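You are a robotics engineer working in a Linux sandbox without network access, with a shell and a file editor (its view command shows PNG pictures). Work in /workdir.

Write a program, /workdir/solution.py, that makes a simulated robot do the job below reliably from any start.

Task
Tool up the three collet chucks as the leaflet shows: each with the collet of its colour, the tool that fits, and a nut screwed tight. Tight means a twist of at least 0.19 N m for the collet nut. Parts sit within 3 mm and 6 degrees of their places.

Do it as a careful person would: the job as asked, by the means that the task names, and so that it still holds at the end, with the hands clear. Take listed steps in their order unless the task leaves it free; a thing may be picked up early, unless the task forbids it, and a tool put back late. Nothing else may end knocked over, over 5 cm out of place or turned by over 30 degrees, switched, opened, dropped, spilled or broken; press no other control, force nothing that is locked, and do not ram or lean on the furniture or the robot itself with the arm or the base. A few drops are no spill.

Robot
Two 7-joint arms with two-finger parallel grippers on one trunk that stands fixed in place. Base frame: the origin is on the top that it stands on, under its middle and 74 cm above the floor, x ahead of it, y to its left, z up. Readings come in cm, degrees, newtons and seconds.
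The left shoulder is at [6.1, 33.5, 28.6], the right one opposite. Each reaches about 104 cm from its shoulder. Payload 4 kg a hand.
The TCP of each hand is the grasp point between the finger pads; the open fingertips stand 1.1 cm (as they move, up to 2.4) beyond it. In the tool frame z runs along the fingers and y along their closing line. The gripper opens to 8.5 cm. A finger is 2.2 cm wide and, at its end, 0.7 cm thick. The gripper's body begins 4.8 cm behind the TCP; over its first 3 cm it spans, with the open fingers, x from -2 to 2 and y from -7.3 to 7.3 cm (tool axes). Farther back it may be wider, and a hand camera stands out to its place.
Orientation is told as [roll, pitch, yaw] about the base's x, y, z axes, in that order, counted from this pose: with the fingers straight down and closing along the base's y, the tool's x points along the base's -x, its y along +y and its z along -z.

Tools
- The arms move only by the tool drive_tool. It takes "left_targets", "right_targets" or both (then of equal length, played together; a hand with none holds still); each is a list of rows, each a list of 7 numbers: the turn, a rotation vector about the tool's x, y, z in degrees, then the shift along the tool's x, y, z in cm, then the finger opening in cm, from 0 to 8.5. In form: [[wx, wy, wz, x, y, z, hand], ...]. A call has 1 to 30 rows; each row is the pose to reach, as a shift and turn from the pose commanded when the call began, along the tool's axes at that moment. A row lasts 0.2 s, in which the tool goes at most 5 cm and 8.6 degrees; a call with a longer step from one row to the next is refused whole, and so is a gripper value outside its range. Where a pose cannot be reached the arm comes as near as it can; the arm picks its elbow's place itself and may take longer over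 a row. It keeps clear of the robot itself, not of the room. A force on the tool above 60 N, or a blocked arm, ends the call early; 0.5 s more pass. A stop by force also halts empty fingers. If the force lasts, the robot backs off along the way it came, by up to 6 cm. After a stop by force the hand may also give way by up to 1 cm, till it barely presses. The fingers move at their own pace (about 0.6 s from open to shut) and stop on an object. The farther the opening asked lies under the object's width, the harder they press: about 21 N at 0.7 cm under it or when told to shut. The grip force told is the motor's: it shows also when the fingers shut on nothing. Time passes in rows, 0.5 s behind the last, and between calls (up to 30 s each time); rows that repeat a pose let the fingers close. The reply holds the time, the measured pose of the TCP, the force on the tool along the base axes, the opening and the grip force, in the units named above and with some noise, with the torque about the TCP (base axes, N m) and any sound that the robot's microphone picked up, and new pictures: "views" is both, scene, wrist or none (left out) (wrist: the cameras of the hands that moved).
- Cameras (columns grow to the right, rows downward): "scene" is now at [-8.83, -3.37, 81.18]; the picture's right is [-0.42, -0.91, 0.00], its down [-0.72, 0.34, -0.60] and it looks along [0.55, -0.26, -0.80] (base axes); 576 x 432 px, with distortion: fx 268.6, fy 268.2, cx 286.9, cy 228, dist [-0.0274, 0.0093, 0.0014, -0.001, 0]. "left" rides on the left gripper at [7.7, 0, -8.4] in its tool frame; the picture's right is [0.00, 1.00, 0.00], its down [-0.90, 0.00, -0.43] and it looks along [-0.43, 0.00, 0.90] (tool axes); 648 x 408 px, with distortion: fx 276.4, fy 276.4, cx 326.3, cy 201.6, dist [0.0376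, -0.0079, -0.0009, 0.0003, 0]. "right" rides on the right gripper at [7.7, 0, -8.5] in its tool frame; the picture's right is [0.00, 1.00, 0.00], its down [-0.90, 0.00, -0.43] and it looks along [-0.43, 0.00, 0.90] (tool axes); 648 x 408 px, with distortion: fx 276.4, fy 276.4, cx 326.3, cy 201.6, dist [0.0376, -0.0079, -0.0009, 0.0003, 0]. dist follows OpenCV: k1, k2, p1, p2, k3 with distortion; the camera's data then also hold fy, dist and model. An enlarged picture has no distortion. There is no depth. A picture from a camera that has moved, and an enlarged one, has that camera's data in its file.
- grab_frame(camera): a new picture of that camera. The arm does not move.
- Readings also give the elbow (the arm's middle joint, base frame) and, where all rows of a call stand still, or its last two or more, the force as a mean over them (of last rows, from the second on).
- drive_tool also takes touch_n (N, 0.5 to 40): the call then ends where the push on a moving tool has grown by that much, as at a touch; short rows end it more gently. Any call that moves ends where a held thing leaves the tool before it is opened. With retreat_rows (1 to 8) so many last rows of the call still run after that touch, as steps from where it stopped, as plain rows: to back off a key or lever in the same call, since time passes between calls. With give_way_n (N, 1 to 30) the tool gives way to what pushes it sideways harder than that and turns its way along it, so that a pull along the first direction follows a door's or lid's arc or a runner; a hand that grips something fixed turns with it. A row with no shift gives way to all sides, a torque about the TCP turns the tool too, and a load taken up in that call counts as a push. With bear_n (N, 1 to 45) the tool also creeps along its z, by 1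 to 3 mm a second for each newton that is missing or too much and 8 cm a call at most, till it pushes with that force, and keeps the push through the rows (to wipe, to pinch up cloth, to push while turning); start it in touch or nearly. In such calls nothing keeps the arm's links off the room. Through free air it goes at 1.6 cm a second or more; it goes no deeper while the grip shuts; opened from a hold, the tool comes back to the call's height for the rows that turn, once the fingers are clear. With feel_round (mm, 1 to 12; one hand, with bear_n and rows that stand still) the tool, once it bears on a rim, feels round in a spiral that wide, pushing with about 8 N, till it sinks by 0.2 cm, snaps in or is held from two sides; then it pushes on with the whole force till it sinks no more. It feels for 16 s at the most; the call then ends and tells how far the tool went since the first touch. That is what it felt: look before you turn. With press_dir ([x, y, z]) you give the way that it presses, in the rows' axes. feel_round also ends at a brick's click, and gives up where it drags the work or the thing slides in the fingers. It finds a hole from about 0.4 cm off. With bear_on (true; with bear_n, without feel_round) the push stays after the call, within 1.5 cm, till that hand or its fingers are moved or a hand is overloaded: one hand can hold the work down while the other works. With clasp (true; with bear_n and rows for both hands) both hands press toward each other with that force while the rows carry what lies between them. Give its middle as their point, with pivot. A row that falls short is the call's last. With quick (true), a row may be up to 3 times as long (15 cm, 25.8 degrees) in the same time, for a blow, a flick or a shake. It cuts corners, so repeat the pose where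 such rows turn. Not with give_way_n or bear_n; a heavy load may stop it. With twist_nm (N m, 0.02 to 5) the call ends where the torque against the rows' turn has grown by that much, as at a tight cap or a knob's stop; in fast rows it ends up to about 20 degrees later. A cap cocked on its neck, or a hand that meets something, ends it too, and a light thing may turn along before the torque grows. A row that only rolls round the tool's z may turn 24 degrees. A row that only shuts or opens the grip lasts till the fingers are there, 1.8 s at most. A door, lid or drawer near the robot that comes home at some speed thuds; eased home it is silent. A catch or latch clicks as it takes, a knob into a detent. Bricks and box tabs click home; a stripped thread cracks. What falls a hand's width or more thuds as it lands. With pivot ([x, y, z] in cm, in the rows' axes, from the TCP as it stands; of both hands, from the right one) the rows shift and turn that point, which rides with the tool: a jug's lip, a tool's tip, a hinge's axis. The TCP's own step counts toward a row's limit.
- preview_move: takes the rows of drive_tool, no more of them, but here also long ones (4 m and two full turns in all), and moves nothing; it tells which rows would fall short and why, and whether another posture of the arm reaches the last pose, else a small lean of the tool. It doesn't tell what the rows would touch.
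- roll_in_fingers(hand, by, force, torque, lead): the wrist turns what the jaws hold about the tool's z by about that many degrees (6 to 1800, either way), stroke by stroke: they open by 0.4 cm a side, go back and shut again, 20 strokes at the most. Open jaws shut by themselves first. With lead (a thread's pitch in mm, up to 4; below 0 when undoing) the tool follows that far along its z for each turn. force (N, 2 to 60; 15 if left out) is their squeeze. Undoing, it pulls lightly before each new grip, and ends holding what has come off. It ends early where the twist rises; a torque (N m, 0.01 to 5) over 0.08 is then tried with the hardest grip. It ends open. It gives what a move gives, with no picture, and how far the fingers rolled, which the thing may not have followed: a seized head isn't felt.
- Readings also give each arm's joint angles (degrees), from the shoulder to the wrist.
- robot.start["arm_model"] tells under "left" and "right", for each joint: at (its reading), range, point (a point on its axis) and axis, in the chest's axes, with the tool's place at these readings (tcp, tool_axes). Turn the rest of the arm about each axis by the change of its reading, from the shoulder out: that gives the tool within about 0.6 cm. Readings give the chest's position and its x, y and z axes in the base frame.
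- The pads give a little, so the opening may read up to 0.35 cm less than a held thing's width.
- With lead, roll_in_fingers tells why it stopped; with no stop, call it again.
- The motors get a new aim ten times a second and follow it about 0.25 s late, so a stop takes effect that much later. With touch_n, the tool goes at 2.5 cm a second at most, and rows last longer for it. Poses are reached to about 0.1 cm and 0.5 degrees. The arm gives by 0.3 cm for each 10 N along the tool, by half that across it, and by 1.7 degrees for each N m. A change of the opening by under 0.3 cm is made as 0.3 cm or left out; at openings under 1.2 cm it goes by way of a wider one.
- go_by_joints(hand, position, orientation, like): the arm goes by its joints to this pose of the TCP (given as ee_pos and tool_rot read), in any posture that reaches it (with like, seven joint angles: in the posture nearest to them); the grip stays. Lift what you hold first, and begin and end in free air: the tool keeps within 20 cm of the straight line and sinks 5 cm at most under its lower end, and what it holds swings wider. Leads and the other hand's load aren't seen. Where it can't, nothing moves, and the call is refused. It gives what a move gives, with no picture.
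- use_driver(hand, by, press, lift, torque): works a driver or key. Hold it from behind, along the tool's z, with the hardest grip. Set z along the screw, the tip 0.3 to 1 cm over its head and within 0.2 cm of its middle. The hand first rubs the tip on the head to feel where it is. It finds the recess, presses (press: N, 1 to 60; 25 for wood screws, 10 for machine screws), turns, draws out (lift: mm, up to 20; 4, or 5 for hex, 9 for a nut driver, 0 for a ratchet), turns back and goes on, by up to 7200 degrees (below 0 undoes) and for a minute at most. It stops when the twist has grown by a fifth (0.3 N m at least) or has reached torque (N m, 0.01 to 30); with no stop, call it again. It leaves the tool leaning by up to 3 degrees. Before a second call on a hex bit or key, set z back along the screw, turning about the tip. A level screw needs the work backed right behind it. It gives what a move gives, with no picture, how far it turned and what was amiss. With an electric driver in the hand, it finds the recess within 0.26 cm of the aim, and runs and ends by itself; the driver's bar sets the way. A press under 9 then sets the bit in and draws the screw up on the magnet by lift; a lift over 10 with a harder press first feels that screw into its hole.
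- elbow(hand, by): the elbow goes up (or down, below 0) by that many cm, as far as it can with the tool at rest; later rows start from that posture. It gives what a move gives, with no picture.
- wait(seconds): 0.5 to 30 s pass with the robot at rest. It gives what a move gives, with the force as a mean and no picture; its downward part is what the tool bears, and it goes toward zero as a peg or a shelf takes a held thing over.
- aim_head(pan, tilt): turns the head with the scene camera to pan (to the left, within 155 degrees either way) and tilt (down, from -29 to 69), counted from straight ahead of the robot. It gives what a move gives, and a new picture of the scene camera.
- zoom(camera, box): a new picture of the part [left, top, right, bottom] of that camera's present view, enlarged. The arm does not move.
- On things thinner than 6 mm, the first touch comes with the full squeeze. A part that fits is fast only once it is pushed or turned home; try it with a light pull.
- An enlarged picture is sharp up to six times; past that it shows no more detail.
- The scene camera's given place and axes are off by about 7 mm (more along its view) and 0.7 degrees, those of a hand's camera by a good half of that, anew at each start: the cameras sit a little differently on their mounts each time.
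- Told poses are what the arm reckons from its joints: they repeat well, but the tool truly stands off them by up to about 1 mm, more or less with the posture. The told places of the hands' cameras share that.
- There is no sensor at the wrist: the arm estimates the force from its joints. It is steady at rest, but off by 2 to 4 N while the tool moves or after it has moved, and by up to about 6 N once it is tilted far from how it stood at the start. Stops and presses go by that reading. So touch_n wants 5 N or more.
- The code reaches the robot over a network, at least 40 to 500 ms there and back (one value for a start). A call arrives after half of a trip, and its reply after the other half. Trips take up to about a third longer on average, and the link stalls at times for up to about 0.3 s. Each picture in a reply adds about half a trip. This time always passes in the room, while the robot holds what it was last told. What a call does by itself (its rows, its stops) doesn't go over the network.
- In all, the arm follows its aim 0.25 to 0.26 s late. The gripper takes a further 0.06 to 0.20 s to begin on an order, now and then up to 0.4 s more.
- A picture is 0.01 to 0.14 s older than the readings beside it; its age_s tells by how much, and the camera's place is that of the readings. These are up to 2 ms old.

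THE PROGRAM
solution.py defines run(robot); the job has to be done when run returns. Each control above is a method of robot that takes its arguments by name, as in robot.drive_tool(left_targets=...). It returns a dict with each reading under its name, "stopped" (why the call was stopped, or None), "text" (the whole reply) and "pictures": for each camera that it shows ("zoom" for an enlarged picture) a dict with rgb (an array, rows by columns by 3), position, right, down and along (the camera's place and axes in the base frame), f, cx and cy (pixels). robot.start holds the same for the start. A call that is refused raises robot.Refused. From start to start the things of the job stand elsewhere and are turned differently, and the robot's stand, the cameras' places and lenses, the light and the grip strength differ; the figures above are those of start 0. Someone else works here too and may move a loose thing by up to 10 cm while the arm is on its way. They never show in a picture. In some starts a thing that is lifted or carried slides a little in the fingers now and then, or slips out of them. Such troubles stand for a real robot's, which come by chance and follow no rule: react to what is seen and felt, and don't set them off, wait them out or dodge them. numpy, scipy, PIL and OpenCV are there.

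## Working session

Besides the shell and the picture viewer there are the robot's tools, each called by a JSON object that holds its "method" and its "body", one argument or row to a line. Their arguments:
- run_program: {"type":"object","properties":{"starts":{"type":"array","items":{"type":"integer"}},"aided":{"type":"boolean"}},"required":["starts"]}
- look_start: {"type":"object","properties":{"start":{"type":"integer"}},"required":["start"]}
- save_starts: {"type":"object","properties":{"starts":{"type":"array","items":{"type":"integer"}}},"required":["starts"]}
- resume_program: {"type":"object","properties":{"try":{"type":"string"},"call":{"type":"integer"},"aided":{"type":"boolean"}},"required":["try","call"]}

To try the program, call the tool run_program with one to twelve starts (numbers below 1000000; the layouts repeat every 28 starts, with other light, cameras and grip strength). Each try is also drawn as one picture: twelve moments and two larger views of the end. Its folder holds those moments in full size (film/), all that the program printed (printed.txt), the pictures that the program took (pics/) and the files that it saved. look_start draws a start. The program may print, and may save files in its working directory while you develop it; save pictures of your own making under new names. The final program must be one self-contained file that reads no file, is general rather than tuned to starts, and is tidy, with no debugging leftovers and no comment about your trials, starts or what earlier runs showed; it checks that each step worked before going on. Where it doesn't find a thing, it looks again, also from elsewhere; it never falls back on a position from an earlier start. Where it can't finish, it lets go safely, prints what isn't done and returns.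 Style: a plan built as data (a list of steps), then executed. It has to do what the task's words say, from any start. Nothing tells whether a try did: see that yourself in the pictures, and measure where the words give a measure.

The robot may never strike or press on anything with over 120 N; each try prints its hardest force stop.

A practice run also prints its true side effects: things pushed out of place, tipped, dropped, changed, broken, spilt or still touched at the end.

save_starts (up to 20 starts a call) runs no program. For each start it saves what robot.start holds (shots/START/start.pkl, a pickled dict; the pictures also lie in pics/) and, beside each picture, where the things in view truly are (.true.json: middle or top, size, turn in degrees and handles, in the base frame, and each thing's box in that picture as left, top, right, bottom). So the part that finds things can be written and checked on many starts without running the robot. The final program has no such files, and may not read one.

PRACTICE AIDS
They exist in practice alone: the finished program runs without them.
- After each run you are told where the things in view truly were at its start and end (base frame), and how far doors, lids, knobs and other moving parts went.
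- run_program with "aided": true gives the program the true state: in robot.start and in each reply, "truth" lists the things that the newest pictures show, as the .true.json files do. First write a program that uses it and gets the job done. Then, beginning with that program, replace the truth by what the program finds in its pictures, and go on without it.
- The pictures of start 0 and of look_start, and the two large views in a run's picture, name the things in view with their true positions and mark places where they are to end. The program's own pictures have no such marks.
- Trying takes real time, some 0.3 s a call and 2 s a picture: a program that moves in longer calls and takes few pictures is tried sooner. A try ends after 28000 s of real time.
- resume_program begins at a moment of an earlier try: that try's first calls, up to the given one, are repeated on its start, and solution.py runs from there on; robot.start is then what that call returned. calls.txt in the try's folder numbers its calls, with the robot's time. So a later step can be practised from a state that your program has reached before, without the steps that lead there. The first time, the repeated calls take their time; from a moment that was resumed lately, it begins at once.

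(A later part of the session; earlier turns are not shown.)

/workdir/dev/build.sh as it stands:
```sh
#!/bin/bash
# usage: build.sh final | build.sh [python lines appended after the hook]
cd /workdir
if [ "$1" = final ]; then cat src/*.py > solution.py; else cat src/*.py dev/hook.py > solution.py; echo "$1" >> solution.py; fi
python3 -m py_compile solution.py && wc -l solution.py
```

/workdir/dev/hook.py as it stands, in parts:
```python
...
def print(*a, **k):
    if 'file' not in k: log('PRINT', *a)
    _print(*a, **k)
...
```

View /tmp/m.png

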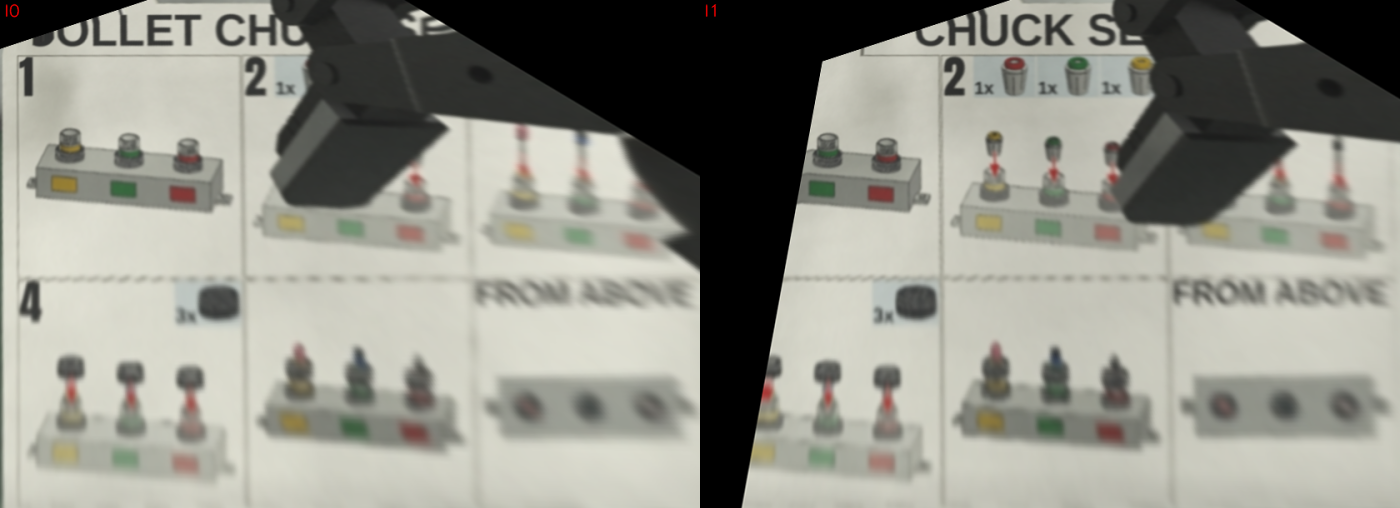

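{"method": "run_program", "body": {
  "starts": [124,125,126,127,128,129,130,131,132,133,134,135]
}}

```text
start 124: the program ran to its end; ended at 940 s after 222 calls; force stops 0; side effects: none; picture: runs/032_start124/film.png
truly, at the start (base frame, cm): yellow collet middle [24.4, 6.1, 1.7], turned 6.0 degrees; grinding point middle [30.0, -7.0, 3.9], turned 0.0 degrees; green collet middle [43.7, -28.8, 1.7], turned -22.0 degrees; deburring brush middle [35.5, -7.0, 3.9], turned 0.0 degrees; red collet middle [31.0, 2.7, 1.7], turned 146.0 degrees; edge finder middle [24.5, -7.0, 3.9], turned 0.0 degrees; collet nut middle [62.3, -19.6, 1.0], turned 58.0 degrees; collet nut middle [99.4, -5.5, 1.0], turned 0.0 degrees; collet nut middle [51.1, -19.4, 1.0], turned 174.0 degrees; leaflet middle [59.2, 19.4, 13.3], turned -2.0 degrees
truly, at the end (base frame, cm): yellow collet middle [48.5, -10.0, 8.9], turned -18.0 degrees; grinding point middle [48.5, -10.0, 10.1], turned -16.0 degrees; green collet middle [58.0, -10.0, 8.9], turned 64.0 degrees; deburring brush middle [58.1, -10.1, 10.1], turned -15.0 degrees; red collet middle [67.5, -10.0, 8.9], turned 114.0 degrees; edge finder middle [67.5, -10.0, 10.1], turned -27.0 degrees; collet nut middle [48.5, -10.0, 9.6], turned 118.0 degrees; collet nut middle [67.5, -10.0, 9.6], turned 75.0 degrees; collet nut middle [58.0, -10.0, 9.6], turned -97.0 degrees
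All three chucks are tooled up.

start 125: the program ran to its end; ended at 844 s after 232 calls; force stops 0; side effects: none; picture: runs/032_start125/film.png
truly, at the start (base frame, cm): yellow collet middle [35.0, 54.2, 1.7], turned 178.0 degrees; grinding point middle [51.6, 40.3, 3.9], turned -135.0 degrees; green collet middle [65.6, 49.3, 1.7], turned 95.0 degrees; deburring brush middle [47.7, 36.4, 3.9], turned -135.0 degrees; red collet middle [52.0, 55.8, 1.7], turned 82.0 degrees; edge finder middle [55.5, 44.2, 3.9], turned -135.0 degrees; collet nut middle [30.9, 14.5, 1.0], turned 139.0 degrees; collet nut middle [21.4, -1.4, 1.0], turned 95.0 degrees; collet nut middle [4.6, -15.3, 1.0], turned 165.0 degrees; leaflet middle [51.6, 9.3, 13.3], turned -149.0 degrees
truly, at the end (base frame, cm): grinding point middle [36.4, 29.3, 10.1], turned -150.0 degrees; green collet middle [29.7, 22.7, 8.9], turned 68.0 degrees; deburring brush middle [29.7, 22.7, 10.1], turned -165.0 degrees; red collet middle [23.0, 15.9, 8.9], turned 24.0 degrees; edge finder middle [23.0, 15.9, 10.1], turned 166.0 degrees; collet nut middle [23.0, 15.9, 9.6], turned 79.0 degrees; collet nut middle [36.4, 29.3, 9.6], turned 95.0 degrees; collet nut middle [29.7, 22.6, 9.6], turned 166.0 degrees
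All three chucks are tooled up.

start 126: the program ran to its end; ended at 838 s after 223 calls; force stops 0; side effects: none; picture: runs/032_start126/film.png
truly, at the start (base frame, cm): yellow collet middle [25.2, -25.8, 1.7], turned -164.0 degrees; grinding point middle [30.0, -7.0, 3.9], turned 0.0 degrees; green collet middle [34.0, -23.7, 1.7], turned 101.0 degrees; deburring brush middle [35.5, -7.0, 3.9], turned 0.0 degrees; red collet middle [52.5, -1.7, 1.7], turned 142.0 degrees; edge finder middle [24.5, -7.0, 3.9], turned 0.0 degrees; collet nut middle [88.0, -11.2, 1.0], turned 105.0 degrees; collet nut middle [81.8, 0.2, 1.0], turned 42.0 degrees; collet nut middle [68.4, -23.6, 1.0], turned -45.0 degrees; leaflet middle [61.0, 23.1, 13.3], turned -20.0 degrees
truly, at the end (base frame, cm): yellow collet middle [48.5, -10.0, 8.9], turned 174.0 degrees; grinding point middle [48.5, -10.0, 10.1], turned -14.0 degrees; green collet middle [58.0, -10.0, 8.9], turned 127.0 degrees; deburring brush middle [58.0, -10.0, 10.1], turned -14.0 degrees; red collet middle [67.5, -10.0, 8.9], turned 71.0 degrees; edge finder middle [67.4, -9.9, 10.1], turned -91.0 degrees; collet nut middle [67.5, -10.0, 9.6], turned 165.0 degrees; collet nut middle [58.0, -10.0, 9.6], turned 42.0 degrees; collet nut middle [48.5, -10.0, 9.6], turned 15.0 degrees
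All three chucks are tooled up.

start 127: the program ran to its end; ended at 1017 s after 283 calls; force stops 0; side effects: none; picture: runs/032_start127/film.png
truly, at the start (base frame, cm): yellow collet middle [30.8, 13.1, 1.7], turned 30.0 degrees; grinding point middle [23.0, 35.0, 3.9], turned -90.0 degrees; green collet middle [31.6, 44.5, 1.7], turned 8.0 degrees; deburring brush middle [23.0, 29.5, 3.9], turned -90.0 degrees; red collet middle [31.9, 36.3, 1.7], turned -153.0 degrees; edge finder middle [23.0, 40.5, 3.9], turned -90.0 degrees; collet nut middle [10.8, -8.3, 1.0], turned 109.0 degrees; collet nut middle [22.7, -14.7, 1.0], turned -156.0 degrees; collet nut middle [16.2, -41.4, 1.0], turned 8.0 degrees; leaflet middle [54.4, 10.9, 13.3], turned -102.0 degrees
truly, at the end (base frame, cm): yellow collet middle [20.0, 16.5, 8.9], turned 29.0 degrees; grinding point middle [20.0, 16.5, 10.1], turned -90.0 degrees; green collet middle [20.0, 7.0, 8.9], turned -77.0 degrees; deburring brush middle [20.0, 7.0, 10.1], turned -105.0 degrees; red collet middle [20.0, -2.5, 8.9], turned 116.0 degrees; edge finder middle [20.0, -2.5, 10.1], turned -59.0 degrees; collet nut middle [20.0, 7.0, 9.6], turned 124.0 degrees; collet nut middle [20.0, 16.5, 9.6], turned 24.0 degrees; collet nut middle [20.0, -2.5, 9.6], turned -113.0 degrees
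All three chucks are tooled up.

start 128: the program ran to its end; ended at 982 s after 274 calls; force stops 0; side effects: none; picture: runs/032_start128/film.png
truly, at the start (base frame, cm): yellow collet middle [26.9, 4.5, 1.7], turned -147.0 degrees; grinding point middle [20.0, -7.0, 3.9], turned 0.0 degrees; green collet middle [15.7, -21.2, 1.7], turned -21.0 degrees; deburring brush middle [25.5, -7.0, 3.9], turned 0.0 degrees; red collet middle [25.4, -24.4, 1.7], turned -11.0 degrees; edge finder middle [14.5, -7.0, 3.9], turned 0.0 degrees; collet nut middle [85.2, -10.8, 1.0], turned 138.0 degrees; collet nut middle [70.6, -14.4, 1.0], turned -51.0 degrees; collet nut middle [44.9, -22.2, 1.0], turned 113.0 degrees; leaflet middle [44.9, 24.7, 13.3], turned 13.0 degrees
truly, at the end (base frame, cm): yellow collet middle [38.5, -10.1, 8.9], turned 176.0 degrees; grinding point middle [38.5, -10.1, 10.1], turned 26.0 degrees; green collet middle [48.0, -10.0, 8.9], turned 14.0 degrees; deburring brush middle [47.9, -10.0, 10.1], turned -28.0 degrees; red collet middle [57.5, -10.1, 8.9], turned 51.0 degrees; edge finder middle [57.5, -10.1, 10.1], turned 30.0 degrees; collet nut middle [57.5, -10.0, 9.6], turned -96.0 degrees; collet nut middle [38.5, -10.0, 9.6], turned -60.0 degrees; collet nut middle [48.0, -10.0, 9.6], turned -157.0 degrees
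put the deburring brush into the green chuck: the deburring brush slipped out of the fingers
put the deburring brush into the green chuck: the deburring brush slipped out of the fingers
All three chucks are tooled up.

start 129: the program ran to its end; ended at 851 s after 236 calls; force stops 0; side effects: none; picture: runs/032_start129/film.png
truly, at the start (base frame, cm): yellow collet middle [19.2, -20.0, 1.7], turned 9.0 degrees; grinding point middle [30.0, -7.0, 3.9], turned 0.0 degrees; green collet middle [26.6, 5.1, 1.7], turned -135.0 degrees; deburring brush middle [35.5, -7.0, 3.9], turned 0.0 degrees; red collet middle [46.8, -0.3, 1.7], turned 100.0 degrees; edge finder middle [24.5, -7.0, 3.9], turned 0.0 degrees; collet nut middle [62.5, 5.4, 1.0], turned 12.0 degrees; collet nut middle [91.1, -7.6, 1.0], turned 18.0 degrees; collet nut middle [74.8, -19.7, 1.0], turned -38.0 degrees; leaflet middle [61.5, 24.4, 13.3], turned 12.0 degrees
truly, at the end (base frame, cm): yellow collet middle [48.5, -10.0, 8.9], turned 21.0 degrees; grinding point middle [48.5, -10.0, 10.1], turned -16.0 degrees; green collet middle [58.0, -10.0, 8.9], turned 171.0 degrees; deburring brush middle [58.0, -10.0, 10.1], turned -15.0 degrees; red collet middle [67.5, -10.1, 8.9], turned 52.0 degrees; edge finder middle [67.5, -10.1, 10.1], turned -30.0 degrees; collet nut middle [48.5, -10.0, 9.6], turned -18.0 degrees; collet nut middle [67.5, -10.0, 9.6], turned 108.0 degrees; collet nut middle [58.0, -10.0, 9.6], turned 37.0 degrees
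All three chucks are tooled up.

start 130: the program ran to its end; ended at 885 s after 236 calls; force stops 0; side effects: none; picture: runs/032_start130/film.png
truly, at the start (base frame, cm): yellow collet middle [55.0, 1.8, 1.7], turned -162.0 degrees; grinding point middle [30.0, -7.0, 3.9], turned 0.0 degrees; green collet middle [30.5, 6.3, 1.7], turned 22.0 degrees; deburring brush middle [35.5, -7.0, 3.9], turned 0.0 degrees; red collet middle [21.5, -26.3, 1.7], turned -161.0 degrees; edge finder middle [24.5, -7.0, 3.9], turned 0.0 degrees; collet nut middle [71.7, -26.2, 1.0], turned -159.0 degrees; collet nut middle [77.7, 1.8, 1.0], turned -162.0 degrees; collet nut middle [88.7, -4.0, 1.0], turned -167.0 degrees; leaflet middle [56.6, 25.9, 13.3], turned 5.0 degrees
truly, at the end (base frame, cm): yellow collet middle [48.5, -10.0, 8.9], turned 128.0 degrees; grinding point middle [48.5, -10.0, 10.1], turned 15.0 degrees; green collet middle [58.0, -10.0, 8.9], turned 26.0 degrees; deburring brush middle [58.0, -10.0, 10.1], turned 16.0 degrees; red collet middle [67.5, -10.0, 8.9], turned -34.0 degrees; edge finder middle [67.5, -10.0, 10.1], turned 0.0 degrees; collet nut middle [48.5, -10.0, 9.6], turned -130.0 degrees; collet nut middle [58.0, -10.0, 9.6], turned -127.0 degrees; collet nut middle [67.5, -10.0, 9.6], turned -165.0 degrees
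All three chucks are tooled up.

start 131: the program ran to its end; ended at 991 s after 284 calls; force stops 0; side effects: none; picture: runs/032_start131/film.png
truly, at the start (base frame, cm): yellow collet middle [55.0, -0.1, 1.7], turned -97.0 degrees; grinding point middle [20.0, -7.0, 3.9], turned 0.0 degrees; green collet middle [42.3, 5.4, 1.7], turned -160.0 degrees; deburring brush middle [25.5, -7.0, 3.9], turned 0.0 degrees; red collet middle [32.1, -25.3, 1.7], turned -67.0 degrees; edge finder middle [14.5, -7.0, 3.9], turned 0.0 degrees; collet nut middle [90.4, -16.7, 1.0], turned 102.0 degrees; collet nut middle [74.3, -19.2, 1.0], turned -148.0 degrees; collet nut middle [52.0, 6.4, 1.0], turned -35.0 degrees; leaflet middle [45.9, 25.1, 13.3], turned -8.0 degrees
truly, at the end (base frame, cm): yellow collet middle [38.5, -10.0, 8.9], turned -172.0 degrees; grinding point middle [38.5, -10.0, 10.1], turned 15.0 degrees; green collet middle [48.0, -10.0, 8.9], turned 175.0 degrees; deburring brush middle [48.0, -10.0, 10.1], turned 1.0 degrees; red collet middle [57.5, -10.0, 8.9], turned -98.0 degrees; edge finder middle [57.5, -10.0, 10.1], turned 30.0 degrees; collet nut middle [57.5, -10.0, 9.6], turned -125.0 degrees; collet nut middle [48.0, -10.0, 9.6], turned -31.0 degrees; collet nut middle [38.5, -10.0, 9.6], turned -59.0 degrees
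put the yellow collet into the yellow chuck: the yellow collet slipped out of the fingers
set a nut on the red chuck: the nut slipped out of the fingers
All three chucks are tooled up.

start 132: the program ran to its end; ended at 1116 s after 425 calls; force stops 6, the hardest at 65 N; side effects: none; picture: runs/032_start132/film.png
truly, at the start (base frame, cm): yellow collet middle [58.9, -2.6, 1.7], turned -103.0 degrees; grinding point middle [70.0, 7.0, 3.9], turned 180.0 degrees; green collet middle [72.3, 25.2, 1.7], turned 73.0 degrees; deburring brush middle [64.5, 7.0, 3.9], turned -180.0 degrees; red collet middle [37.8, -5.9, 1.7], turned 0.0 degrees; edge finder middle [75.5, 7.0, 3.9], turned 180.0 degrees; collet nut middle [29.9, 23.8, 1.0], turned -9.0 degrees; collet nut middle [8.5, 19.7, 1.0], turned 18.0 degrees; collet nut middle [2.1, 10.4, 1.0], turned 127.0 degrees; leaflet middle [55.2, -23.4, 13.3], turned -173.0 degrees
truly, at the end (base frame, cm): yellow collet middle [51.5, 10.0, 8.9], turned -38.0 degrees; grinding point middle [51.5, 10.0, 10.1], turned -179.0 degrees; green collet middle [42.0, 10.0, 8.9], turned -9.0 degrees; deburring brush middle [42.0, 10.0, 10.1], turned 165.0 degrees; red collet middle [32.5, 10.0, 8.9], turned 38.0 degrees; edge finder middle [32.5, 10.0, 10.1], turned -149.0 degrees; collet nut middle [51.5, 10.0, 9.6], turned -36.0 degrees; collet nut middle [32.5, 10.0, 9.6], turned 60.0 degrees; collet nut middle [42.0, 10.0, 9.6], turned 67.0 degrees
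put the edge finder into the red chuck: the edge finder does not go into the red chuck
put the edge finder into the red chuck: the edge finder slipped out of the fingers
put the edge finder into the red chuck: the edge finder slipped out of the fingers
All three chucks are tooled up.

start 133: the program ran to its end; ended at 1645 s after 684 calls; force stops 0; side effects: none; picture: runs/032_start133/film.png
truly, at the start (base frame, cm): yellow collet middle [38.0, 3.3, 1.7], turned 49.0 degrees; grinding point middle [30.0, -7.0, 3.9], turned 0.0 degrees; green collet middle [52.7, 1.7, 1.7], turned 82.0 degrees; deburring brush middle [35.5, -7.0, 3.9], turned 0.0 degrees; red collet middle [19.5, -24.9, 1.7], turned 115.0 degrees; edge finder middle [24.5, -7.0, 3.9], turned 0.0 degrees; collet nut middle [79.2, -0.3, 1.0], turned -60.0 degrees; collet nut middle [69.4, -20.3, 1.0], turned 119.0 degrees; collet nut middle [78.2, -22.4, 1.0], turned -31.0 degrees; leaflet middle [66.6, 22.8, 13.3], turned 18.0 degrees
truly, at the end (base frame, cm): yellow collet middle [48.5, -10.0, 8.9], turned 51.0 degrees; grinding point middle [48.6, -10.0, 10.1], turned -15.0 degrees; green collet middle [58.0, -10.0, 8.9], turned 27.0 degrees; deburring brush middle [58.0, -9.9, 10.1], turned -15.0 degrees; red collet middle [67.5, -10.0, 8.9], turned -22.0 degrees; edge finder middle [58.2, -4.6, 0.7], turned -85.0 degrees; collet nut middle [79.2, -0.3, 1.0], turned -60.0 degrees; collet nut middle [48.5, -10.0, 9.6], turned 167.0 degrees; collet nut middle [58.0, -10.0, 9.6], turned -7.0 degrees
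put the red collet into the red chuck: the red collet slipped out of the fingers
put the edge finder into the red chuck: the edge finder slipped out of the fingers
put the edge finder into the red chuck: the edge finder is out of reach
put the edge finder into the red chuck: the edge finder is out of reach
put the edge finder into the red chuck: the edge finder is out of reach
put the edge finder into the red chuck: the edge finder is out of reach
put the edge finder into the red chuck: the edge finder is out of reach
put the edge finder into the red chuck: no edge finder was found
put the edge finder into the red chuck: the edge finder is out of reach
put the edge finder into the red chuck: the edge finder is out of reach
put the edge finder into the red chuck: the edge finder is out of reach
put the edge finder into the red chuck: the edge finder is out of reach
put the edge finder into the red chuck: the edge finder is out of reach
Not done: put the edge finder into the red chuck; set a nut on the red chuck; screw the nut of the red chuck tight

start 134: the program ran to its end; ended at 863 s after 253 calls; force stops 0; side effects: none; picture: runs/032_start134/film.png
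truly, at the start (base frame, cm): yellow collet middle [41.2, -30.8, 1.7], turned -31.0 degrees; grinding point middle [30.0, -7.0, 3.9], turned 0.0 degrees; green collet middle [23.1, 4.1, 1.7], turned 2.0 degrees; deburring brush middle [35.5, -7.0, 3.9], turned 0.0 degrees; red collet middle [56.4, -20.1, 1.7], turned 177.0 degrees; edge finder middle [24.5, -7.0, 3.9], turned 0.0 degrees; collet nut middle [66.8, -19.4, 1.0], turned 60.0 degrees; collet nut middle [60.7, 2.8, 1.0], turned 7.0 degrees; collet nut middle [82.9, -19.6, 1.0], turned 157.0 degrees; leaflet middle [54.2, 26.3, 13.3], turned 9.0 degrees
truly, at the end (base frame, cm): yellow collet middle [48.5, -10.0, 8.9], turned -128.0 degrees; grinding point middle [48.4, -10.0, 10.1], turned -15.0 degrees; green collet middle [58.0, -10.0, 8.9], turned -51.0 degrees; deburring brush middle [58.0, -10.1, 10.1], turned -15.0 degrees; red collet middle [67.5, -10.0, 8.9], turned -131.0 degrees; edge finder middle [67.5, -10.0, 10.1], turned -30.0 degrees; collet nut middle [58.0, -10.0, 9.6], turned 135.0 degrees; collet nut middle [48.5, -10.0, 9.6], turned -23.0 degrees; collet nut middle [67.5, -10.0, 9.6], turned 154.0 degrees
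put the yellow collet into the yellow chuck: the yellow collet slipped out of the fingers
All three chucks are tooled up.

start 135: the program ran to its end; ended at 900 s after 227 calls; force stops 0; side effects: none; picture: runs/032_start135/film.png
truly, at the start (base frame, cm): yellow collet middle [4.6, 8.5, 1.7], turned 168.0 degrees; grinding point middle [23.0, 30.0, 3.9], turned -90.0 degrees; green collet middle [31.8, 12.2, 1.7], turned -114.0 degrees; deburring brush middle [23.0, 24.5, 3.9], turned -90.0 degrees; red collet middle [28.5, 7.1, 1.7], turned 155.0 degrees; edge finder middle [23.0, 35.5, 3.9], turned -90.0 degrees; collet nut middle [31.0, -13.5, 1.0], turned -171.0 degrees; collet nut middle [26.5, -28.9, 1.0], turned 80.0 degrees; collet nut middle [15.1, -20.2, 1.0], turned -159.0 degrees; leaflet middle [49.2, -0.6, 13.3], turned -92.0 degrees
truly, at the end (base frame, cm): yellow collet middle [20.0, 11.5, 8.9], turned 147.0 degrees; grinding point middle [20.0, 11.5, 10.1], turned -90.0 degrees; green collet middle [20.0, 2.0, 8.9], turned -82.0 degrees; deburring brush middle [20.0, 2.0, 10.1], turned -105.0 degrees; red collet middle [20.0, -7.5, 8.9], turned -143.0 degrees; edge finder middle [20.0, -7.5, 10.1], turned -60.0 degrees; collet nut middle [20.0, 11.5, 9.6], turned 158.0 degrees; collet nut middle [20.0, 2.0, 9.6], turned 21.0 degrees; collet nut middle [20.0, -7.5, 9.6], turned -98.0 degrees
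All three chucks are tooled up.
```

```bash
cd /workdir; cat runs/032_start132/calls.txt | awk '{print $1, $2, substr($4,1,5)}' | sed -n '150,330p' | awk '{printf "%s:%s:%s ", $1,int($2),$3}' | fold -w 220; echo; ls runs/032_start132/pics | grep png | tr '\n' ' ' | fold -w 220; ls runs/032_start132/film; head -c 900 runs/032_start132/pics/2*_zoom.json | head -30
```

```text
150:277:drive 151:277:zoom 152:279:drive 153:279:zoom 154:280:drive 155:280:zoom 156:282:drive 157:282:zoom 158:284:drive 159:286:drive 160:287:drive 161:287:zoom 162:289:drive 163:289:zoom 164:291:drive 165:291:zoom 166
:293:drive 167:293:zoom 168:294:drive 169:294:zoom 170:296:drive 171:296:zoom 172:298:drive 173:300:drive 174:301:drive 175:301:zoom 176:303:drive 177:303:zoom 178:304:drive 179:304:zoom 180:306:drive 181:306:zoom 182:30
8:drive 183:308:zoom 184:310:drive 185:310:zoom 186:311:drive 187:313:drive 188:314:drive 189:314:zoom 190:316:drive 191:316:zoom 192:318:drive 193:318:zoom 194:320:drive 195:320:zoom 196:321:drive 197:321:zoom 198:323:d
rive 199:323:zoom 200:325:drive 201:326:drive 202:328:drive 203:328:zoom 204:330:drive 205:330:zoom 206:331:drive 207:331:zoom 208:333:drive 209:333:zoom 210:335:drive 211:335:zoom 212:337:drive 213:337:zoom 214:338:driv
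e 215:340:drive 216:341:drive 217:341:zoom 218:343:drive 219:343:zoom 220:345:drive 221:345:zoom 222:347:drive 223:347:zoom 224:348:drive 225:348:zoom 226:350:drive 227:350:zoom 228:352:drive 229:353:drive 230:355:drive 
231:357:go_by 232:358:go_by 233:361:drive 234:362:drive 235:365:drive 236:367:drive 237:367:go_by 238:367:zoom 239:369:go_by 240:369:zoom 241:371:drive 242:376:drive 243:376:zoom 244:377:drive 245:380:drive 246:384:go_by
 247:384:zoom 248:384:zoom 249:384:zoom 250:384:zoom 251:384:zoom 252:384:zoom 253:384:zoom 254:385:zoom 255:385:zoom 256:385:zoom 257:385:zoom 258:385:zoom 259:385:zoom 260:385:zoom 261:385:zoom 262:414:zoom 263:415:zoo
m 264:415:zoom 265:416:zoom 266:418:drive 267:421:go_by 268:421:zoom 269:423:drive 270:428:drive 271:428:zoom 272:430:drive 273:433:drive 274:439:go_by 275:441:go_by 276:443:go_by 277:443:zoom 278:444:zoom 279:444:zoom 2
80:444:zoom 281:444:zoom 282:444:zoom 283:444:zoom 284:444:zoom 285:444:zoom 286:444:zoom 287:444:zoom 288:445:zoom 289:445:zoom 290:445:zoom 291:445:zoom 292:475:zoom 293:475:zoom 294:476:zoom 295:476:zoom 296:479:drive
 297:481:go_by 298:484:go_by 299:484:zoom 300:487:go_by 301:487:zoom 302:489:drive 303:494:drive 304:494:zoom 305:495:drive 306:499:drive 307:507:go_by 308:508:go_by 309:508:zoom 310:508:zoom 311:512:drive 312:512:zoom 3
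13:512:zoom 314:514:drive 315:514:zoom 316:515:zoom 317:517:drive 318:517:zoom 319:517:zoom 320:520:drive 321:520:zoom 322:520:zoom 323:523:drive 324:523:zoom 325:523:zoom 326:525:drive 327:532:drive 328:533:drive 329:53
5:drive 330:535:zoom 
000_left.png 000_right.png 000_scene.png 004_scene.png 005_zoom.png 008_left.png 010_left.png 013_left.png 015_left.png 019_right.png 022_right.png 024_right.png 027_right.png 029_scene.png 030_zoom.png 031_zoom.png 032_
zoom.png 033_zoom.png 034_zoom.png 035_zoom.png 036_zoom.png 037_zoom.png 038_zoom.png 039_zoom.png 040_zoom.png 041_zoom.png 042_zoom.png 046_zoom.png 050_zoom.png 056_zoom.png 059_zoom.png 064_zoom.png 069_zoom.png 073
_zoom.png 080_zoom.png 082_zoom.png 087_zoom.png 090_zoom.png 093_zoom.png 099_zoom.png 102_zoom.png 107_zoom.png 110_zoom.png 114_zoom.png 119_zoom.png 122_zoom.png 127_zoom.png 129_zoom.png 132_zoom.png 138_zoom.png 14
0_zoom.png 143_zoom.png 145_zoom.png 147_zoom.png 149_zoom.png 154_zoom.png 158_zoom.png 160_zoom.png 163_zoom.png 167_zoom.png 170_zoom.png 176_zoom.png 178_zoom.png 180_zoom.png 182_zoom.png 184_zoom.png 186_zoom.png 1
91_zoom.png 193_zoom.png 195_zoom.png 197_zoom.png 199_zoom.png 201_zoom.png 206_zoom.png 208_zoom.png 210_zoom.png 212_zoom.png 214_zoom.png 216_zoom.png 220_zoom.png 222_zoom.png 225_zoom.png 227_zoom.png 229_zoom.png 
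231_zoom.png 235_zoom.png 237_zoom.png 239_zoom.png 241_zoom.png 243_zoom.png 246_zoom.png 250_zoom.png 252_zoom.png 254_zoom.png 256_zoom.png 258_zoom.png 260_zoom.png 272_zoom.png 274_zoom.png 278_zoom.png 282_zoom.png
 283_zoom.png 284_zoom.png 285_zoom.png 286_zoom.png 287_zoom.png 288_zoom.png 289_zoom.png 290_zoom.png 291_zoom.png 292_zoom.png 293_zoom.png 294_zoom.png 295_zoom.png 296_zoom.png 297_zoom.png 299_zoom.png 300_zoom.pn
g 301_zoom.png 304_zoom.png 307_zoom.png 314_zoom.png 315_zoom.png 316_zoom.png 317_zoom.png 318_zoom.png 319_zoom.png 320_zoom.png 321_zoom.png 322_zoom.png 323_zoom.png 324_zoom.png 325_zoom.png 326_zoom.png 327_zoom.p
ng 328_zoom.png 329_zoom.png 331_zoom.png 332_zoom.png 333_zoom.png 337_zoom.png 339_zoom.png 342_zoom.png 348_zoom.png 349_zoom.png 351_zoom.png 352_zoom.png 354_zoom.png 355_zoom.png 357_zoom.png 358_zoom.png 360_zoom.
png 361_zoom.png 363_zoom.png 364_zoom.png 370_zoom.png 375_zoom.png 378_zoom.png 383_zoom.png 386_zoom.png 390_zoom.png 394_zoom.png 405_zoom.png 410_zoom.png 413_zoom.png 419_zoom.png 421_zoom.png 425_zoom.png 429_zoom
.png 440_zoom.png 445_zoom.png 448_zoom.png 453_zoom.png 456_zoom.png 460_zoom.png 462_zoom.png 473_zoom.png 00_0s.png
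01_36s.png
02_69s.png
03_106s.png
04_137s.png
05_200s.png
06_251s.png
07_354s.png
08_475s.png
09_748s.png
10_948s.png
11_1116s.png
==> runs/032_start132/pics/201_zoom.json <==
{"position": [27.34, 9.83, 28.73], "right": [-0.0128, 0.9999, -0.0005], "down": [0.966, 0.0125, 0.2581], "along": [0.2581, 0.0028, -0.9661], "f": 865.6, "cx": 315.7, "cy": 158.6, "age_s": 0.024}
==> runs/032_start132/pics/206_zoom.json <==
{"position": [27.6, 9.65, 28.8], "right": [-0.0142, 0.9999, 0.0077], "down": [0.9696, 0.0119, 0.2445], "along": [0.2444, 0.011, -0.9696], "f": 861.3, "cx": 317.3, "cy": 158.9, "age_s": 0.017}
==> runs/032_start132/pics/208_zoom.json <==
{"position": [27.58, 9.77, 28.76], "right": [-0.0142, 0.9999, 0.0015], "down": [0.9682, 0.0133, 0.2497], "along": [0.2496, 0.005, -0.9684], "f": 861.3, "cx": 317.3, "cy": 160.5, "age_s": 0.041}
==> runs/032_start132/pics/210_zoom.json <==
{"position": [27.45, 9.87, 28.7], "right": [-0.0147, 0.9999, -0.0032], "down": [0.9663, 0.015, 0.2568], "along": [0.2568, 0.0007, -0.9664], "f": 857.0, "cx": 315.8, "cy": 160.7, "age_s": 0.027}
==> runs/032_start132/pics/212_zoom.json <==
{"position": [27.71, 9.78, 28.7], "right": [-0.0163, 0.9999, -0.0008], "down": [0.9677, 0.0161, 0.2513], "along": [0.2513, 0.0033, -0.9679], "f": 845.4, "cx": 314.4, "cy": 164.3, "age_s": 0.037}
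==> runs/032_start132/pics/214_zoom.json <==
{"position": [27.6, 9.85, 28.67], "right": [-0.0117, 0.9999, -0.005], "down": [0.9656, 0.0126, 0.2597], "along": [0.2598, -0.0018, -0.9656], "f": 841.4, "cx": 312.9, "cy": 167.6, "age_s": 0.021}
==> runs/032_start132/pics/216_zoom.json <==
{"position": [27.44, 9.97, 28.67], "right": [-0.0116, 0.9999, -0.0103], "down": [0.9636, 0.0139, 0.2671], "along": [0.2672, -0.0069, -0.9636], "f": 841.4, "cx": 312.9, "cy": 167.6, "age_s": 0.041}
==> runs/032_start132/pics/220_zoom.json <==
{"position": [27.44, 9.77, 28.62], "right": [-0.0121, 0.9999, -0.0012], "down": [0.9627, 0.0119, 0.2706], "along": [0.2706, 0.0021, -0.9627], "f": 833.9, "cx": 313.0, "cy": 167.9, "age_s": 0.027}
==> runs/032_start132/pics/222_zoom.json <==
{"position": [27.1, 9.84, 28.54], "right": [-0.0134, 0.9999, -0.0057], "down": [0.9589, 0.0144, 0.2831], "along": [0.2831, -0.0017, -0.9591], "f": 830.2, "cx": 313.0, "cy": 166.6, "age_s": 0.034}
==> runs/032_start132/pics/225_zoom.json <==
{"position": [27.16, 9.74, 28.67], "right": [-0.0154, 0.9999, 0.0006], "down": [0.9648, 0.0147, 0.2625], "along": [0.2625, 0.0045, -0.9649], "f": 869.6, "cx": 314.1, "cy": 156.9, "age_s": 0.04}
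==> runs/032_start132/pics/227_zoom.json <==
{"position": [27.03, 9.82, 28.64], "right": [-0.0159, 0.9999, -0.0032], "down": [0.9631, 0.0161, 0.2689], "along": [0.2689, 0.0011, -0.9632], "f": 868.1, "cx": 314.2, "cy": 158.5, "age_s": 0.04}
==> runs/032_start132/pics/229_zoom.json <==
{"position": [27.0, 9.9, 28.63], "right": [-0.0155, 0.9999, -0.0094], "down": [0.9617, 0.0176, 0.2735], "along": [0.2736, -0.0048, -0.9618], "f": 861.3, "cx": 312.6, "cy": 160.5, "age_s": 0.047}
==> runs/032_start132/pics/231_zoom.json <==
{"position": [27.36, 9.8, 28.76], "right": [-0.0164, 0.9999, -0.0036], "down": [0.9671, 0.0167, 0.2539], "along": [0.2539, 0.0007, -0.9672], "f": 869.6, "cx": 310.9, "cy": 156.9, "age_s": 0.044}
==> runs/032_start132/pics/235_zoom.json <==
{"position": [27.5, 9.65, 28.9], "right": [-0.0181, 0.9998, 0.005], "down": [0.9723, 0.0164, 0.2332], "along": [0.2331, 0.0091, -0.9724], "f": 899.5, "cx": 315.4, "cy": 148.8, "age_s": 0.037}
==> runs/032_start132/pics/237_zoom.json <==
{"position": [27.71, 9.75, 28.86], "right": [-0.0171, 0.9999, -0.0011], "down": [0.9712, 0.0168, 0.2377], "along": [0.2377, 0.003, -0.9713], "f": 869.6, "cx": 314.1, "cy": 156.9, "age_s": 0.047}
```

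```bash
cd /workdir/runs/032_start132/pics; python3 ../../../dev/mont.py /tmp/m.png 4 330 132_zoom.png 138_zoom.png 140_zoom.png 143_zoom.png 149_zoom.png 154_zoom.png 158_zoom.png 163_zoom.png 176_zoom.png 191_zoom.png 206_zoom.png 250_zoom.png 2>&1 | tail -1; cat /workdir/dev/mont.py | head -12
```

```text
import sys,cv2,numpy as np,glob
# usage: mont.py out cols width files...
out,cols,W=sys.argv[1],int(sys.argv[2]),int(sys.argv[3]); fs=sys.argv[4:]
ims=[]
for f in fs:
    im=cv2.imread(f)
    if im is None: continue
    im=cv2.resize(im,(W,int(im.shape[0]*W/im.shape[1])),interpolation=cv2.INTER_AREA if W<im.shape[1] else cv2.INTER_CUBIC)
    cv2.putText(im,f.split('/')[-1][:-4],(4,16),0,0.55,(0,0,255),1,cv2.LINE_AA); ims.append(im)
H=max(i.shape[0] for i in ims)
ims=[np.vstack([i,np.zeros((H-i.shape[0],W,3),np.uint8)]) for i in ims]
while len(ims)%cols: ims.append(np.zeros((H,W,3),np.uint8))
```

View /tmp/m.png

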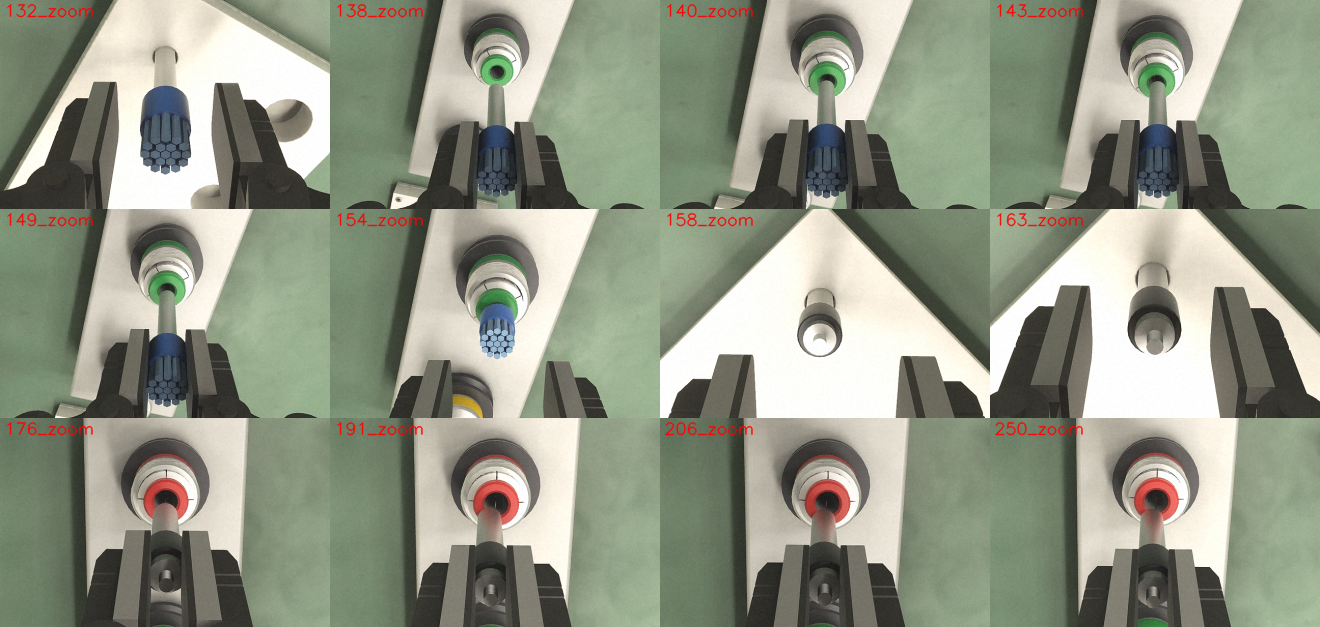

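```bash
cd /workdir; dev/build.sh "LAST=10; CAP=420"
```

```text
2078 solution.py
```

{"method": "run_program", "body": {
  "starts": [132,133],
  "aided": true
}}

```text
start 132: the program ran to its end; ended at 264 s after 141 calls; force stops 0; side effects: none; picture: runs/033_start132/film.png
truly, at the start (base frame, cm): yellow collet middle [58.9, -2.6, 1.7], turned -103.0 degrees; grinding point middle [70.0, 7.0, 3.9], turned 180.0 degrees; green collet middle [72.3, 25.2, 1.7], turned 73.0 degrees; deburring brush middle [64.5, 7.0, 3.9], turned -180.0 degrees; red collet middle [37.8, -5.9, 1.7], turned 0.0 degrees; edge finder middle [75.5, 7.0, 3.9], turned 180.0 degrees; collet nut middle [29.9, 23.8, 1.0], turned -9.0 degrees; collet nut middle [8.5, 19.7, 1.0], turned 18.0 degrees; collet nut middle [2.1, 10.4, 1.0], turned 127.0 degrees; leaflet middle [55.2, -23.4, 13.3], turned -173.0 degrees
truly, at the end (base frame, cm): yellow collet middle [51.5, 10.0, 8.9], turned -37.0 degrees; grinding point middle [51.5, 10.0, 10.1], turned -180.0 degrees; green collet middle [42.1, 10.0, 8.9], turned -11.0 degrees; deburring brush middle [42.1, 10.0, 10.1], turned 166.0 degrees; red collet middle [32.6, 10.0, 8.9], turned 38.0 degrees; edge finder middle [32.6, 10.0, 10.1], turned 76.0 degrees; collet nut middle [29.9, 23.8, 1.0], turned -9.0 degrees; collet nut middle [8.5, 19.7, 1.0], turned 18.0 degrees; collet nut middle [2.1, 10.4, 1.0], turned 127.0 degrees
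All three chucks are tooled up.

start 133: the program ran to its end; ended at 340 s after 185 calls; force stops 0; side effects: none; picture: runs/033_start133/film.png
truly, at the start (base frame, cm): yellow collet middle [38.0, 3.3, 1.7], turned 49.0 degrees; grinding point middle [30.0, -7.0, 3.9], turned 0.0 degrees; green collet middle [52.7, 1.7, 1.7], turned 82.0 degrees; deburring brush middle [35.5, -7.0, 3.9], turned 0.0 degrees; red collet middle [19.5, -24.9, 1.7], turned 115.0 degrees; edge finder middle [24.5, -7.0, 3.9], turned 0.0 degrees; collet nut middle [79.2, -0.3, 1.0], turned -60.0 degrees; collet nut middle [69.4, -20.3, 1.0], turned 119.0 degrees; collet nut middle [78.2, -22.4, 1.0], turned -31.0 degrees; leaflet middle [66.6, 22.8, 13.3], turned 18.0 degrees
truly, at the end (base frame, cm): yellow collet middle [48.5, -10.0, 8.9], turned 38.0 degrees; grinding point middle [48.5, -10.0, 10.1], turned -15.0 degrees; green collet middle [58.0, -10.0, 8.9], turned 26.0 degrees; deburring brush middle [58.0, -10.0, 10.1], turned -15.0 degrees; red collet middle [67.5, -10.0, 8.9], turned 113.0 degrees; edge finder middle [67.6, -9.9, 10.1], turned -29.0 degrees; collet nut middle [79.2, -0.3, 1.0], turned -60.0 degrees; collet nut middle [69.4, -20.3, 1.0], turned 119.0 degrees; collet nut middle [78.2, -22.4, 1.0], turned -31.0 degrees; leaflet middle [66.6, 22.8, 13.3], turned 18.0 degrees
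put the red collet into the red chuck: the red collet slipped out of the fingers
put the red collet into the red chuck: the red collet slipped out of the fingers
All three chucks are tooled up.
```

```bash
cd /workdir; cat src/*.py > solution.py; cat >> solution.py <<'E'
def run(robot):
    np.set_printoptions(precision=2, suppress=True)
    print(robot.start['text'][:1500])
    def show(r, s):
        print(s, r[s+'_ee_pos'], r[s+'_tool_rot'], r[s+'_force'], r[s+'_gripper_width'], np.round(r[s+'_joint angles']), str(r.get('stopped'))[:150])
    s = min(('left','right'), key=lambda s: robot.start[s+'_ee_pos'][2])
    r = robot.grab_frame(camera=s); print([(t['name'], t['centre'], t['tilt']) for t in r['truth'] if 'edge' in t['name']])
    for d in ([0,0,0,0,0,-2], [0,0,0,0.2,0,0], [0,0,0,0,0.2,0], [0,0,0,-0.2,0,0], [0,1,0,0,0,0], [0,0,0,0,-0.2,0]):
        r = robot.drive_tool(**{s+'_targets': [[x*k for x in d]+[0] for k in (0.5,1,1,1)]}); show(r, s)
E
```

```text
(no output)
```

{"method": "resume_program", "body": {
  "try": "032_start132",
  "call": 159,
  "aided": true
}}

```text
start 132: the program ran to its end; ended at 295 s after 7 calls; force stops 1, the hardest at 64 N; side effects: ch finder is still touched; picture: runs/034_start132/film.png
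truly, at the start (base frame, cm): yellow collet middle [58.9, -2.6, 1.7], turned -103.0 degrees; grinding point middle [70.0, 7.0, 3.9], turned 180.0 degrees; green collet middle [72.3, 25.2, 1.7], turned 73.0 degrees; deburring brush middle [64.5, 7.0, 3.9], turned -180.0 degrees; red collet middle [37.8, -5.9, 1.7], turned 0.0 degrees; edge finder middle [75.5, 7.0, 3.9], turned 180.0 degrees; collet nut middle [29.9, 23.8, 1.0], turned -9.0 degrees; collet nut middle [8.5, 19.7, 1.0], turned 18.0 degrees; collet nut middle [2.1, 10.4, 1.0], turned 127.0 degrees; leaflet middle [55.2, -23.4, 13.3], turned -173.0 degrees
truly, at the end (base frame, cm): yellow collet middle [51.5, 10.0, 8.9], turned -38.0 degrees; grinding point middle [51.5, 10.0, 10.1], turned -179.0 degrees; green collet middle [42.0, 10.0, 8.9], turned -9.0 degrees; deburring brush middle [42.0, 10.0, 10.1], turned 165.0 degrees; red collet middle [32.5, 10.0, 8.9], turned 38.0 degrees; edge finder middle [33.5, 9.9, 16.0], turned 14.0 degrees; collet nut middle [29.9, 23.8, 1.0], turned -9.0 degrees; collet nut middle [8.5, 19.7, 1.0], turned 18.0 degrees; collet nut middle [2.1, 10.4, 1.0], turned 127.0 degrees; leaflet middle [55.2, -23.4, 13.3], turned -173.0 degrees
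t: 286.1
left_ee_pos: [33.46, 9.88, 18.99]
left_tool_rot: [-0.6, 11.5, 0.5]
left_force: [-0.4, 0.3, 4.0]
left_ft_torque: [-0.1, 0.01, 0.04]
left_gripper_width: 0.99
left_grasp_force: 38.6
left_joint angles: [32.2, 21.2, -2.3, 104.8, -7.0, 63.2, 148.7]
left_elbow: [19.2, 25.41, 67.79]
right_ee_pos: [30.15, -9.25, 68.11]
right_tool_rot: [-24.3, 14.2, 162.5]
right_force: [-0.6, -0.1, -2.5]
right_ft_torque: [0.51, 0.01, -0.02]
right_gripper_width: 3.93
right_grasp_force: 0.1
right_joint angles: [43.0, 0.1, -1.4, 37.8, 0.2, 114.1, -58.8]
right_elbow: [6.39, -33.29, 70.71]
left joints allow a turn about the tool's z of: [30.0, -360.0]
chest position: [0.01, 0.0, 28.59]
chest axes: [[1.0, 0.0, 0.0], [0.0, 1.0, 0.0], [0.0, 0.0, 1.0]]
head pan, tilt: [0.0, 60.0]
stops so far: 1, the hardest at 64 N
stopped in row 6 (left hand): the force on the tool changed by as much as was asked; the commanded pose now lies on the row's line, as far along as the tool got
[('edge finder', [33.2, 9.8, 14.1], 3)]
left [33.84, 9.98, 20.91] [-0.5, 11.5, 0.5] [-2.5, -0.6, -1.2] 0.99 [ 32.  20.  -2. 102.  -7.  67. 149.] None
left [33.64, 9.95, 20.96] [-0.6, 11.5, 0.5] [-2.2, -0.5, -0.9] 0.99 [ 32.  20.  -2. 103.  -7.  67. 148.] None
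left [33.64, 10.1, 20.94] [-0.6, 11.5, 0.5] [-2.4, -0.6, -0.9] 0.99 [ 32.  20.  -2. 103.  -7.  67. 149.] None
left [33.79, 10.2, 20.91] [-0.5, 11.5, 0.5] [-2.8, -0.6, -0.4] 0.99 [ 32.  20.  -2. 103.  -7.  67. 149.] None
left [33.81, 10.11, 20.85] [-0.5, 12.6, 0.5] [-1.8, 0.2, 0.6] 0.99 [ 31.  21.  -2. 102.  -7.  68. 149.] None
left [33.82, 9.98, 20.85] [-0.5, 12.6, 0.5] [-1.7, 0.2, 0.8] 0.99 [ 31.  21.  -2. 102.  -7.  68. 149.] None
```

```bash
cd /workdir; sed -n '/STEP 10/,$p' runs/033_start132/log.txt | grep -vE "GL |CHUCK" | cut -c1-175 | head -24; cd runs/032_start132/pics; python3 ../../../dev/mont.py /tmp/m.png 3 440 163_zoom.png 167_zoom.png 170_zoom.png 176_zoom.png 178_zoom.png 186_zoom.png; sed -n '132,150p' ../calls.txt | awk '{printf "%s:%s:%s ", $1,$2,substr($4,1,5)}'
```

```text
[122 222s] STEP 10 put the edge finder into the red chuck
[122 222s] PLAN edge finder [75.55  6.79  3.9 ] sl0.0 ERR [ 0.05 -0.21  0.  ] tilt 0 left  cost 2.4 tilt 14 cpu 0.7
[123 228s]    go_by l [75.32, 7.12, 14.32] [-0.2, 13.9, 120.1] w 3.03 F [-0.1, -0.9, 0.6] T -0.05 q [ 17  62   1  35 -10  73  46] 
[123 228s] AT cost 2.4 cpu 0.0
[124 228s] LOOK True edge finder [75.49  7.06  3.9 ] sl0.0 ERR [-0.01  0.06  0.  ] tilt 0 sure 0.51
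[125 230s]    drive l [75.3, 7.46, 14.36] [0.1, 14.3, 120.1] w 3.03 F [-0.8, -1.6, -0.3] T -0.05 q [ 16  62   0  36 -11  72  46] 
[126 235s]    drive l [75.24, 7.46, 7.35] [0.2, 13.9, 119.8] w 3.03 F [-0.3, -0.7, 0.1] T 0.14 q [ 16  65   0  41 -11  64  48] 
[128 236s]    drive l [75.23, 7.46, 7.35] [0.2, 13.9, 119.8] w 1.41 F [-0.3, -0.8, 0.3] T 0.13 q [ 16  65   0  41 -11  64  48] 
[128 236s] GRIP True edge finder [75.49  7.06  3.9 ] sl0.0 ERR [-0.01  0.06  0.  ] tilt 1 sure 0.96 [-1.14 -0.    6.88]
[129 240s]    drive l [75.25, 7.45, 14.26] [0.2, 13.9, 119.8] w 1.41 F [-1.0, 1.0, -1.6] T -0.06 q [ 16  62   0  35 -10  73  46] 
[129 240s]   INHAND edge finder true-believed [-0.03 -0.01  0.  ] dz -0.01 tilt 0 vs 0
[130 245s]    go_by l [33.08, 10.21, 25.1] [0.1, 13.8, 14.9] w 1.41 F [0.9, 0.1, -0.1] T -0.16 q [ 28  17  -4 100  -9  74 136] 
[130 245s]   INHAND edge finder true-believed [-0.08  0.01  0.13] dz -0.15 tilt 0 vs 0
[131 246s]    go_by l [33.08, 10.12, 20.11] [0.1, 13.8, 14.9] w 1.41 F [0.7, -0.6, 1.4] T 0.11 q [ 31  20   0 105 -11  65 139] 
[131 246s]   INHAND edge finder true-believed [-0.08  0.    0.14] dz -0.16 tilt 0 vs 0
[131 246s] AT cost 1.6 cpu 0.1
[132 246s] HELD edge finder [32.57  9.98 16.66] sl0.4 ERR [-0.03 -0.02  0.16] tilt 0 in hand [-1.17 -0.03  6.87] [ 0.24  0.01 -0.97] sure 0.92
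[133 249s]    drive l [33.07, 10.2, 18.16] [0.1, 13.8, 14.9] w 1.41 F [0.5, -1.1, -0.3] T 0.02 q [ 31  22   0 107 -11  62 140] 
[133 249s]   INHAND edge finder true-believed [-0.07  0.03  0.1 ] dz -0.11 tilt 0 vs 0
[134 249s] HELD edge finder [32.54 10.06 14.72] sl0.4 ERR [-0.06 -0.04  0.12] tilt 0 in hand [-1.15 -0.03  6.87] [ 0.24  0.01 -0.97] sure 0.91
[135 256s]    drive l [33.07, 10.18, 13.68] [0.1, 13.9, 14.9] w 1.41 F [0.0, 0.3, 1.0] T 0.12 q [ 30  26  -1 110 -12  54 141] 
[135 256s]   INHAND edge finder true-believed [-0.08 -0.05  0.12] dz -0.14 tilt 0 vs 0
[136 257s]    drive l [33.07, 10.19, 13.55] [0.1, 13.9, 14.9] w 2.97 F [-0.2, 0.5, -1.6] T 0.11 q [ 30  26  -1 110 -12  54 141] 
[137 259s]    drive l [32.98, 10.24, 18.55] [0.1, 13.9, 14.9] w 2.97 F [0.1, -0.4, -3.3] T -0.21 q [ 30  21  -2 106 -10  62 139] 
132:237.3:go_by 133:237.3:zoom 134:239.0:drive 135:244.1:drive 136:244.2:zoom 137:247.9:drive 138:250.9:go_by 139:250.9:zoom 140:252.8:drive 141:257.9:drive 142:258.0:zoom 143:259.2:drive 144:262.8:drive 145:271.5:go_by 146:272.7:go_by 147:272.7:zoom 148:275.5:drive 149:275.5:zoom 150:277.5:drive 
```

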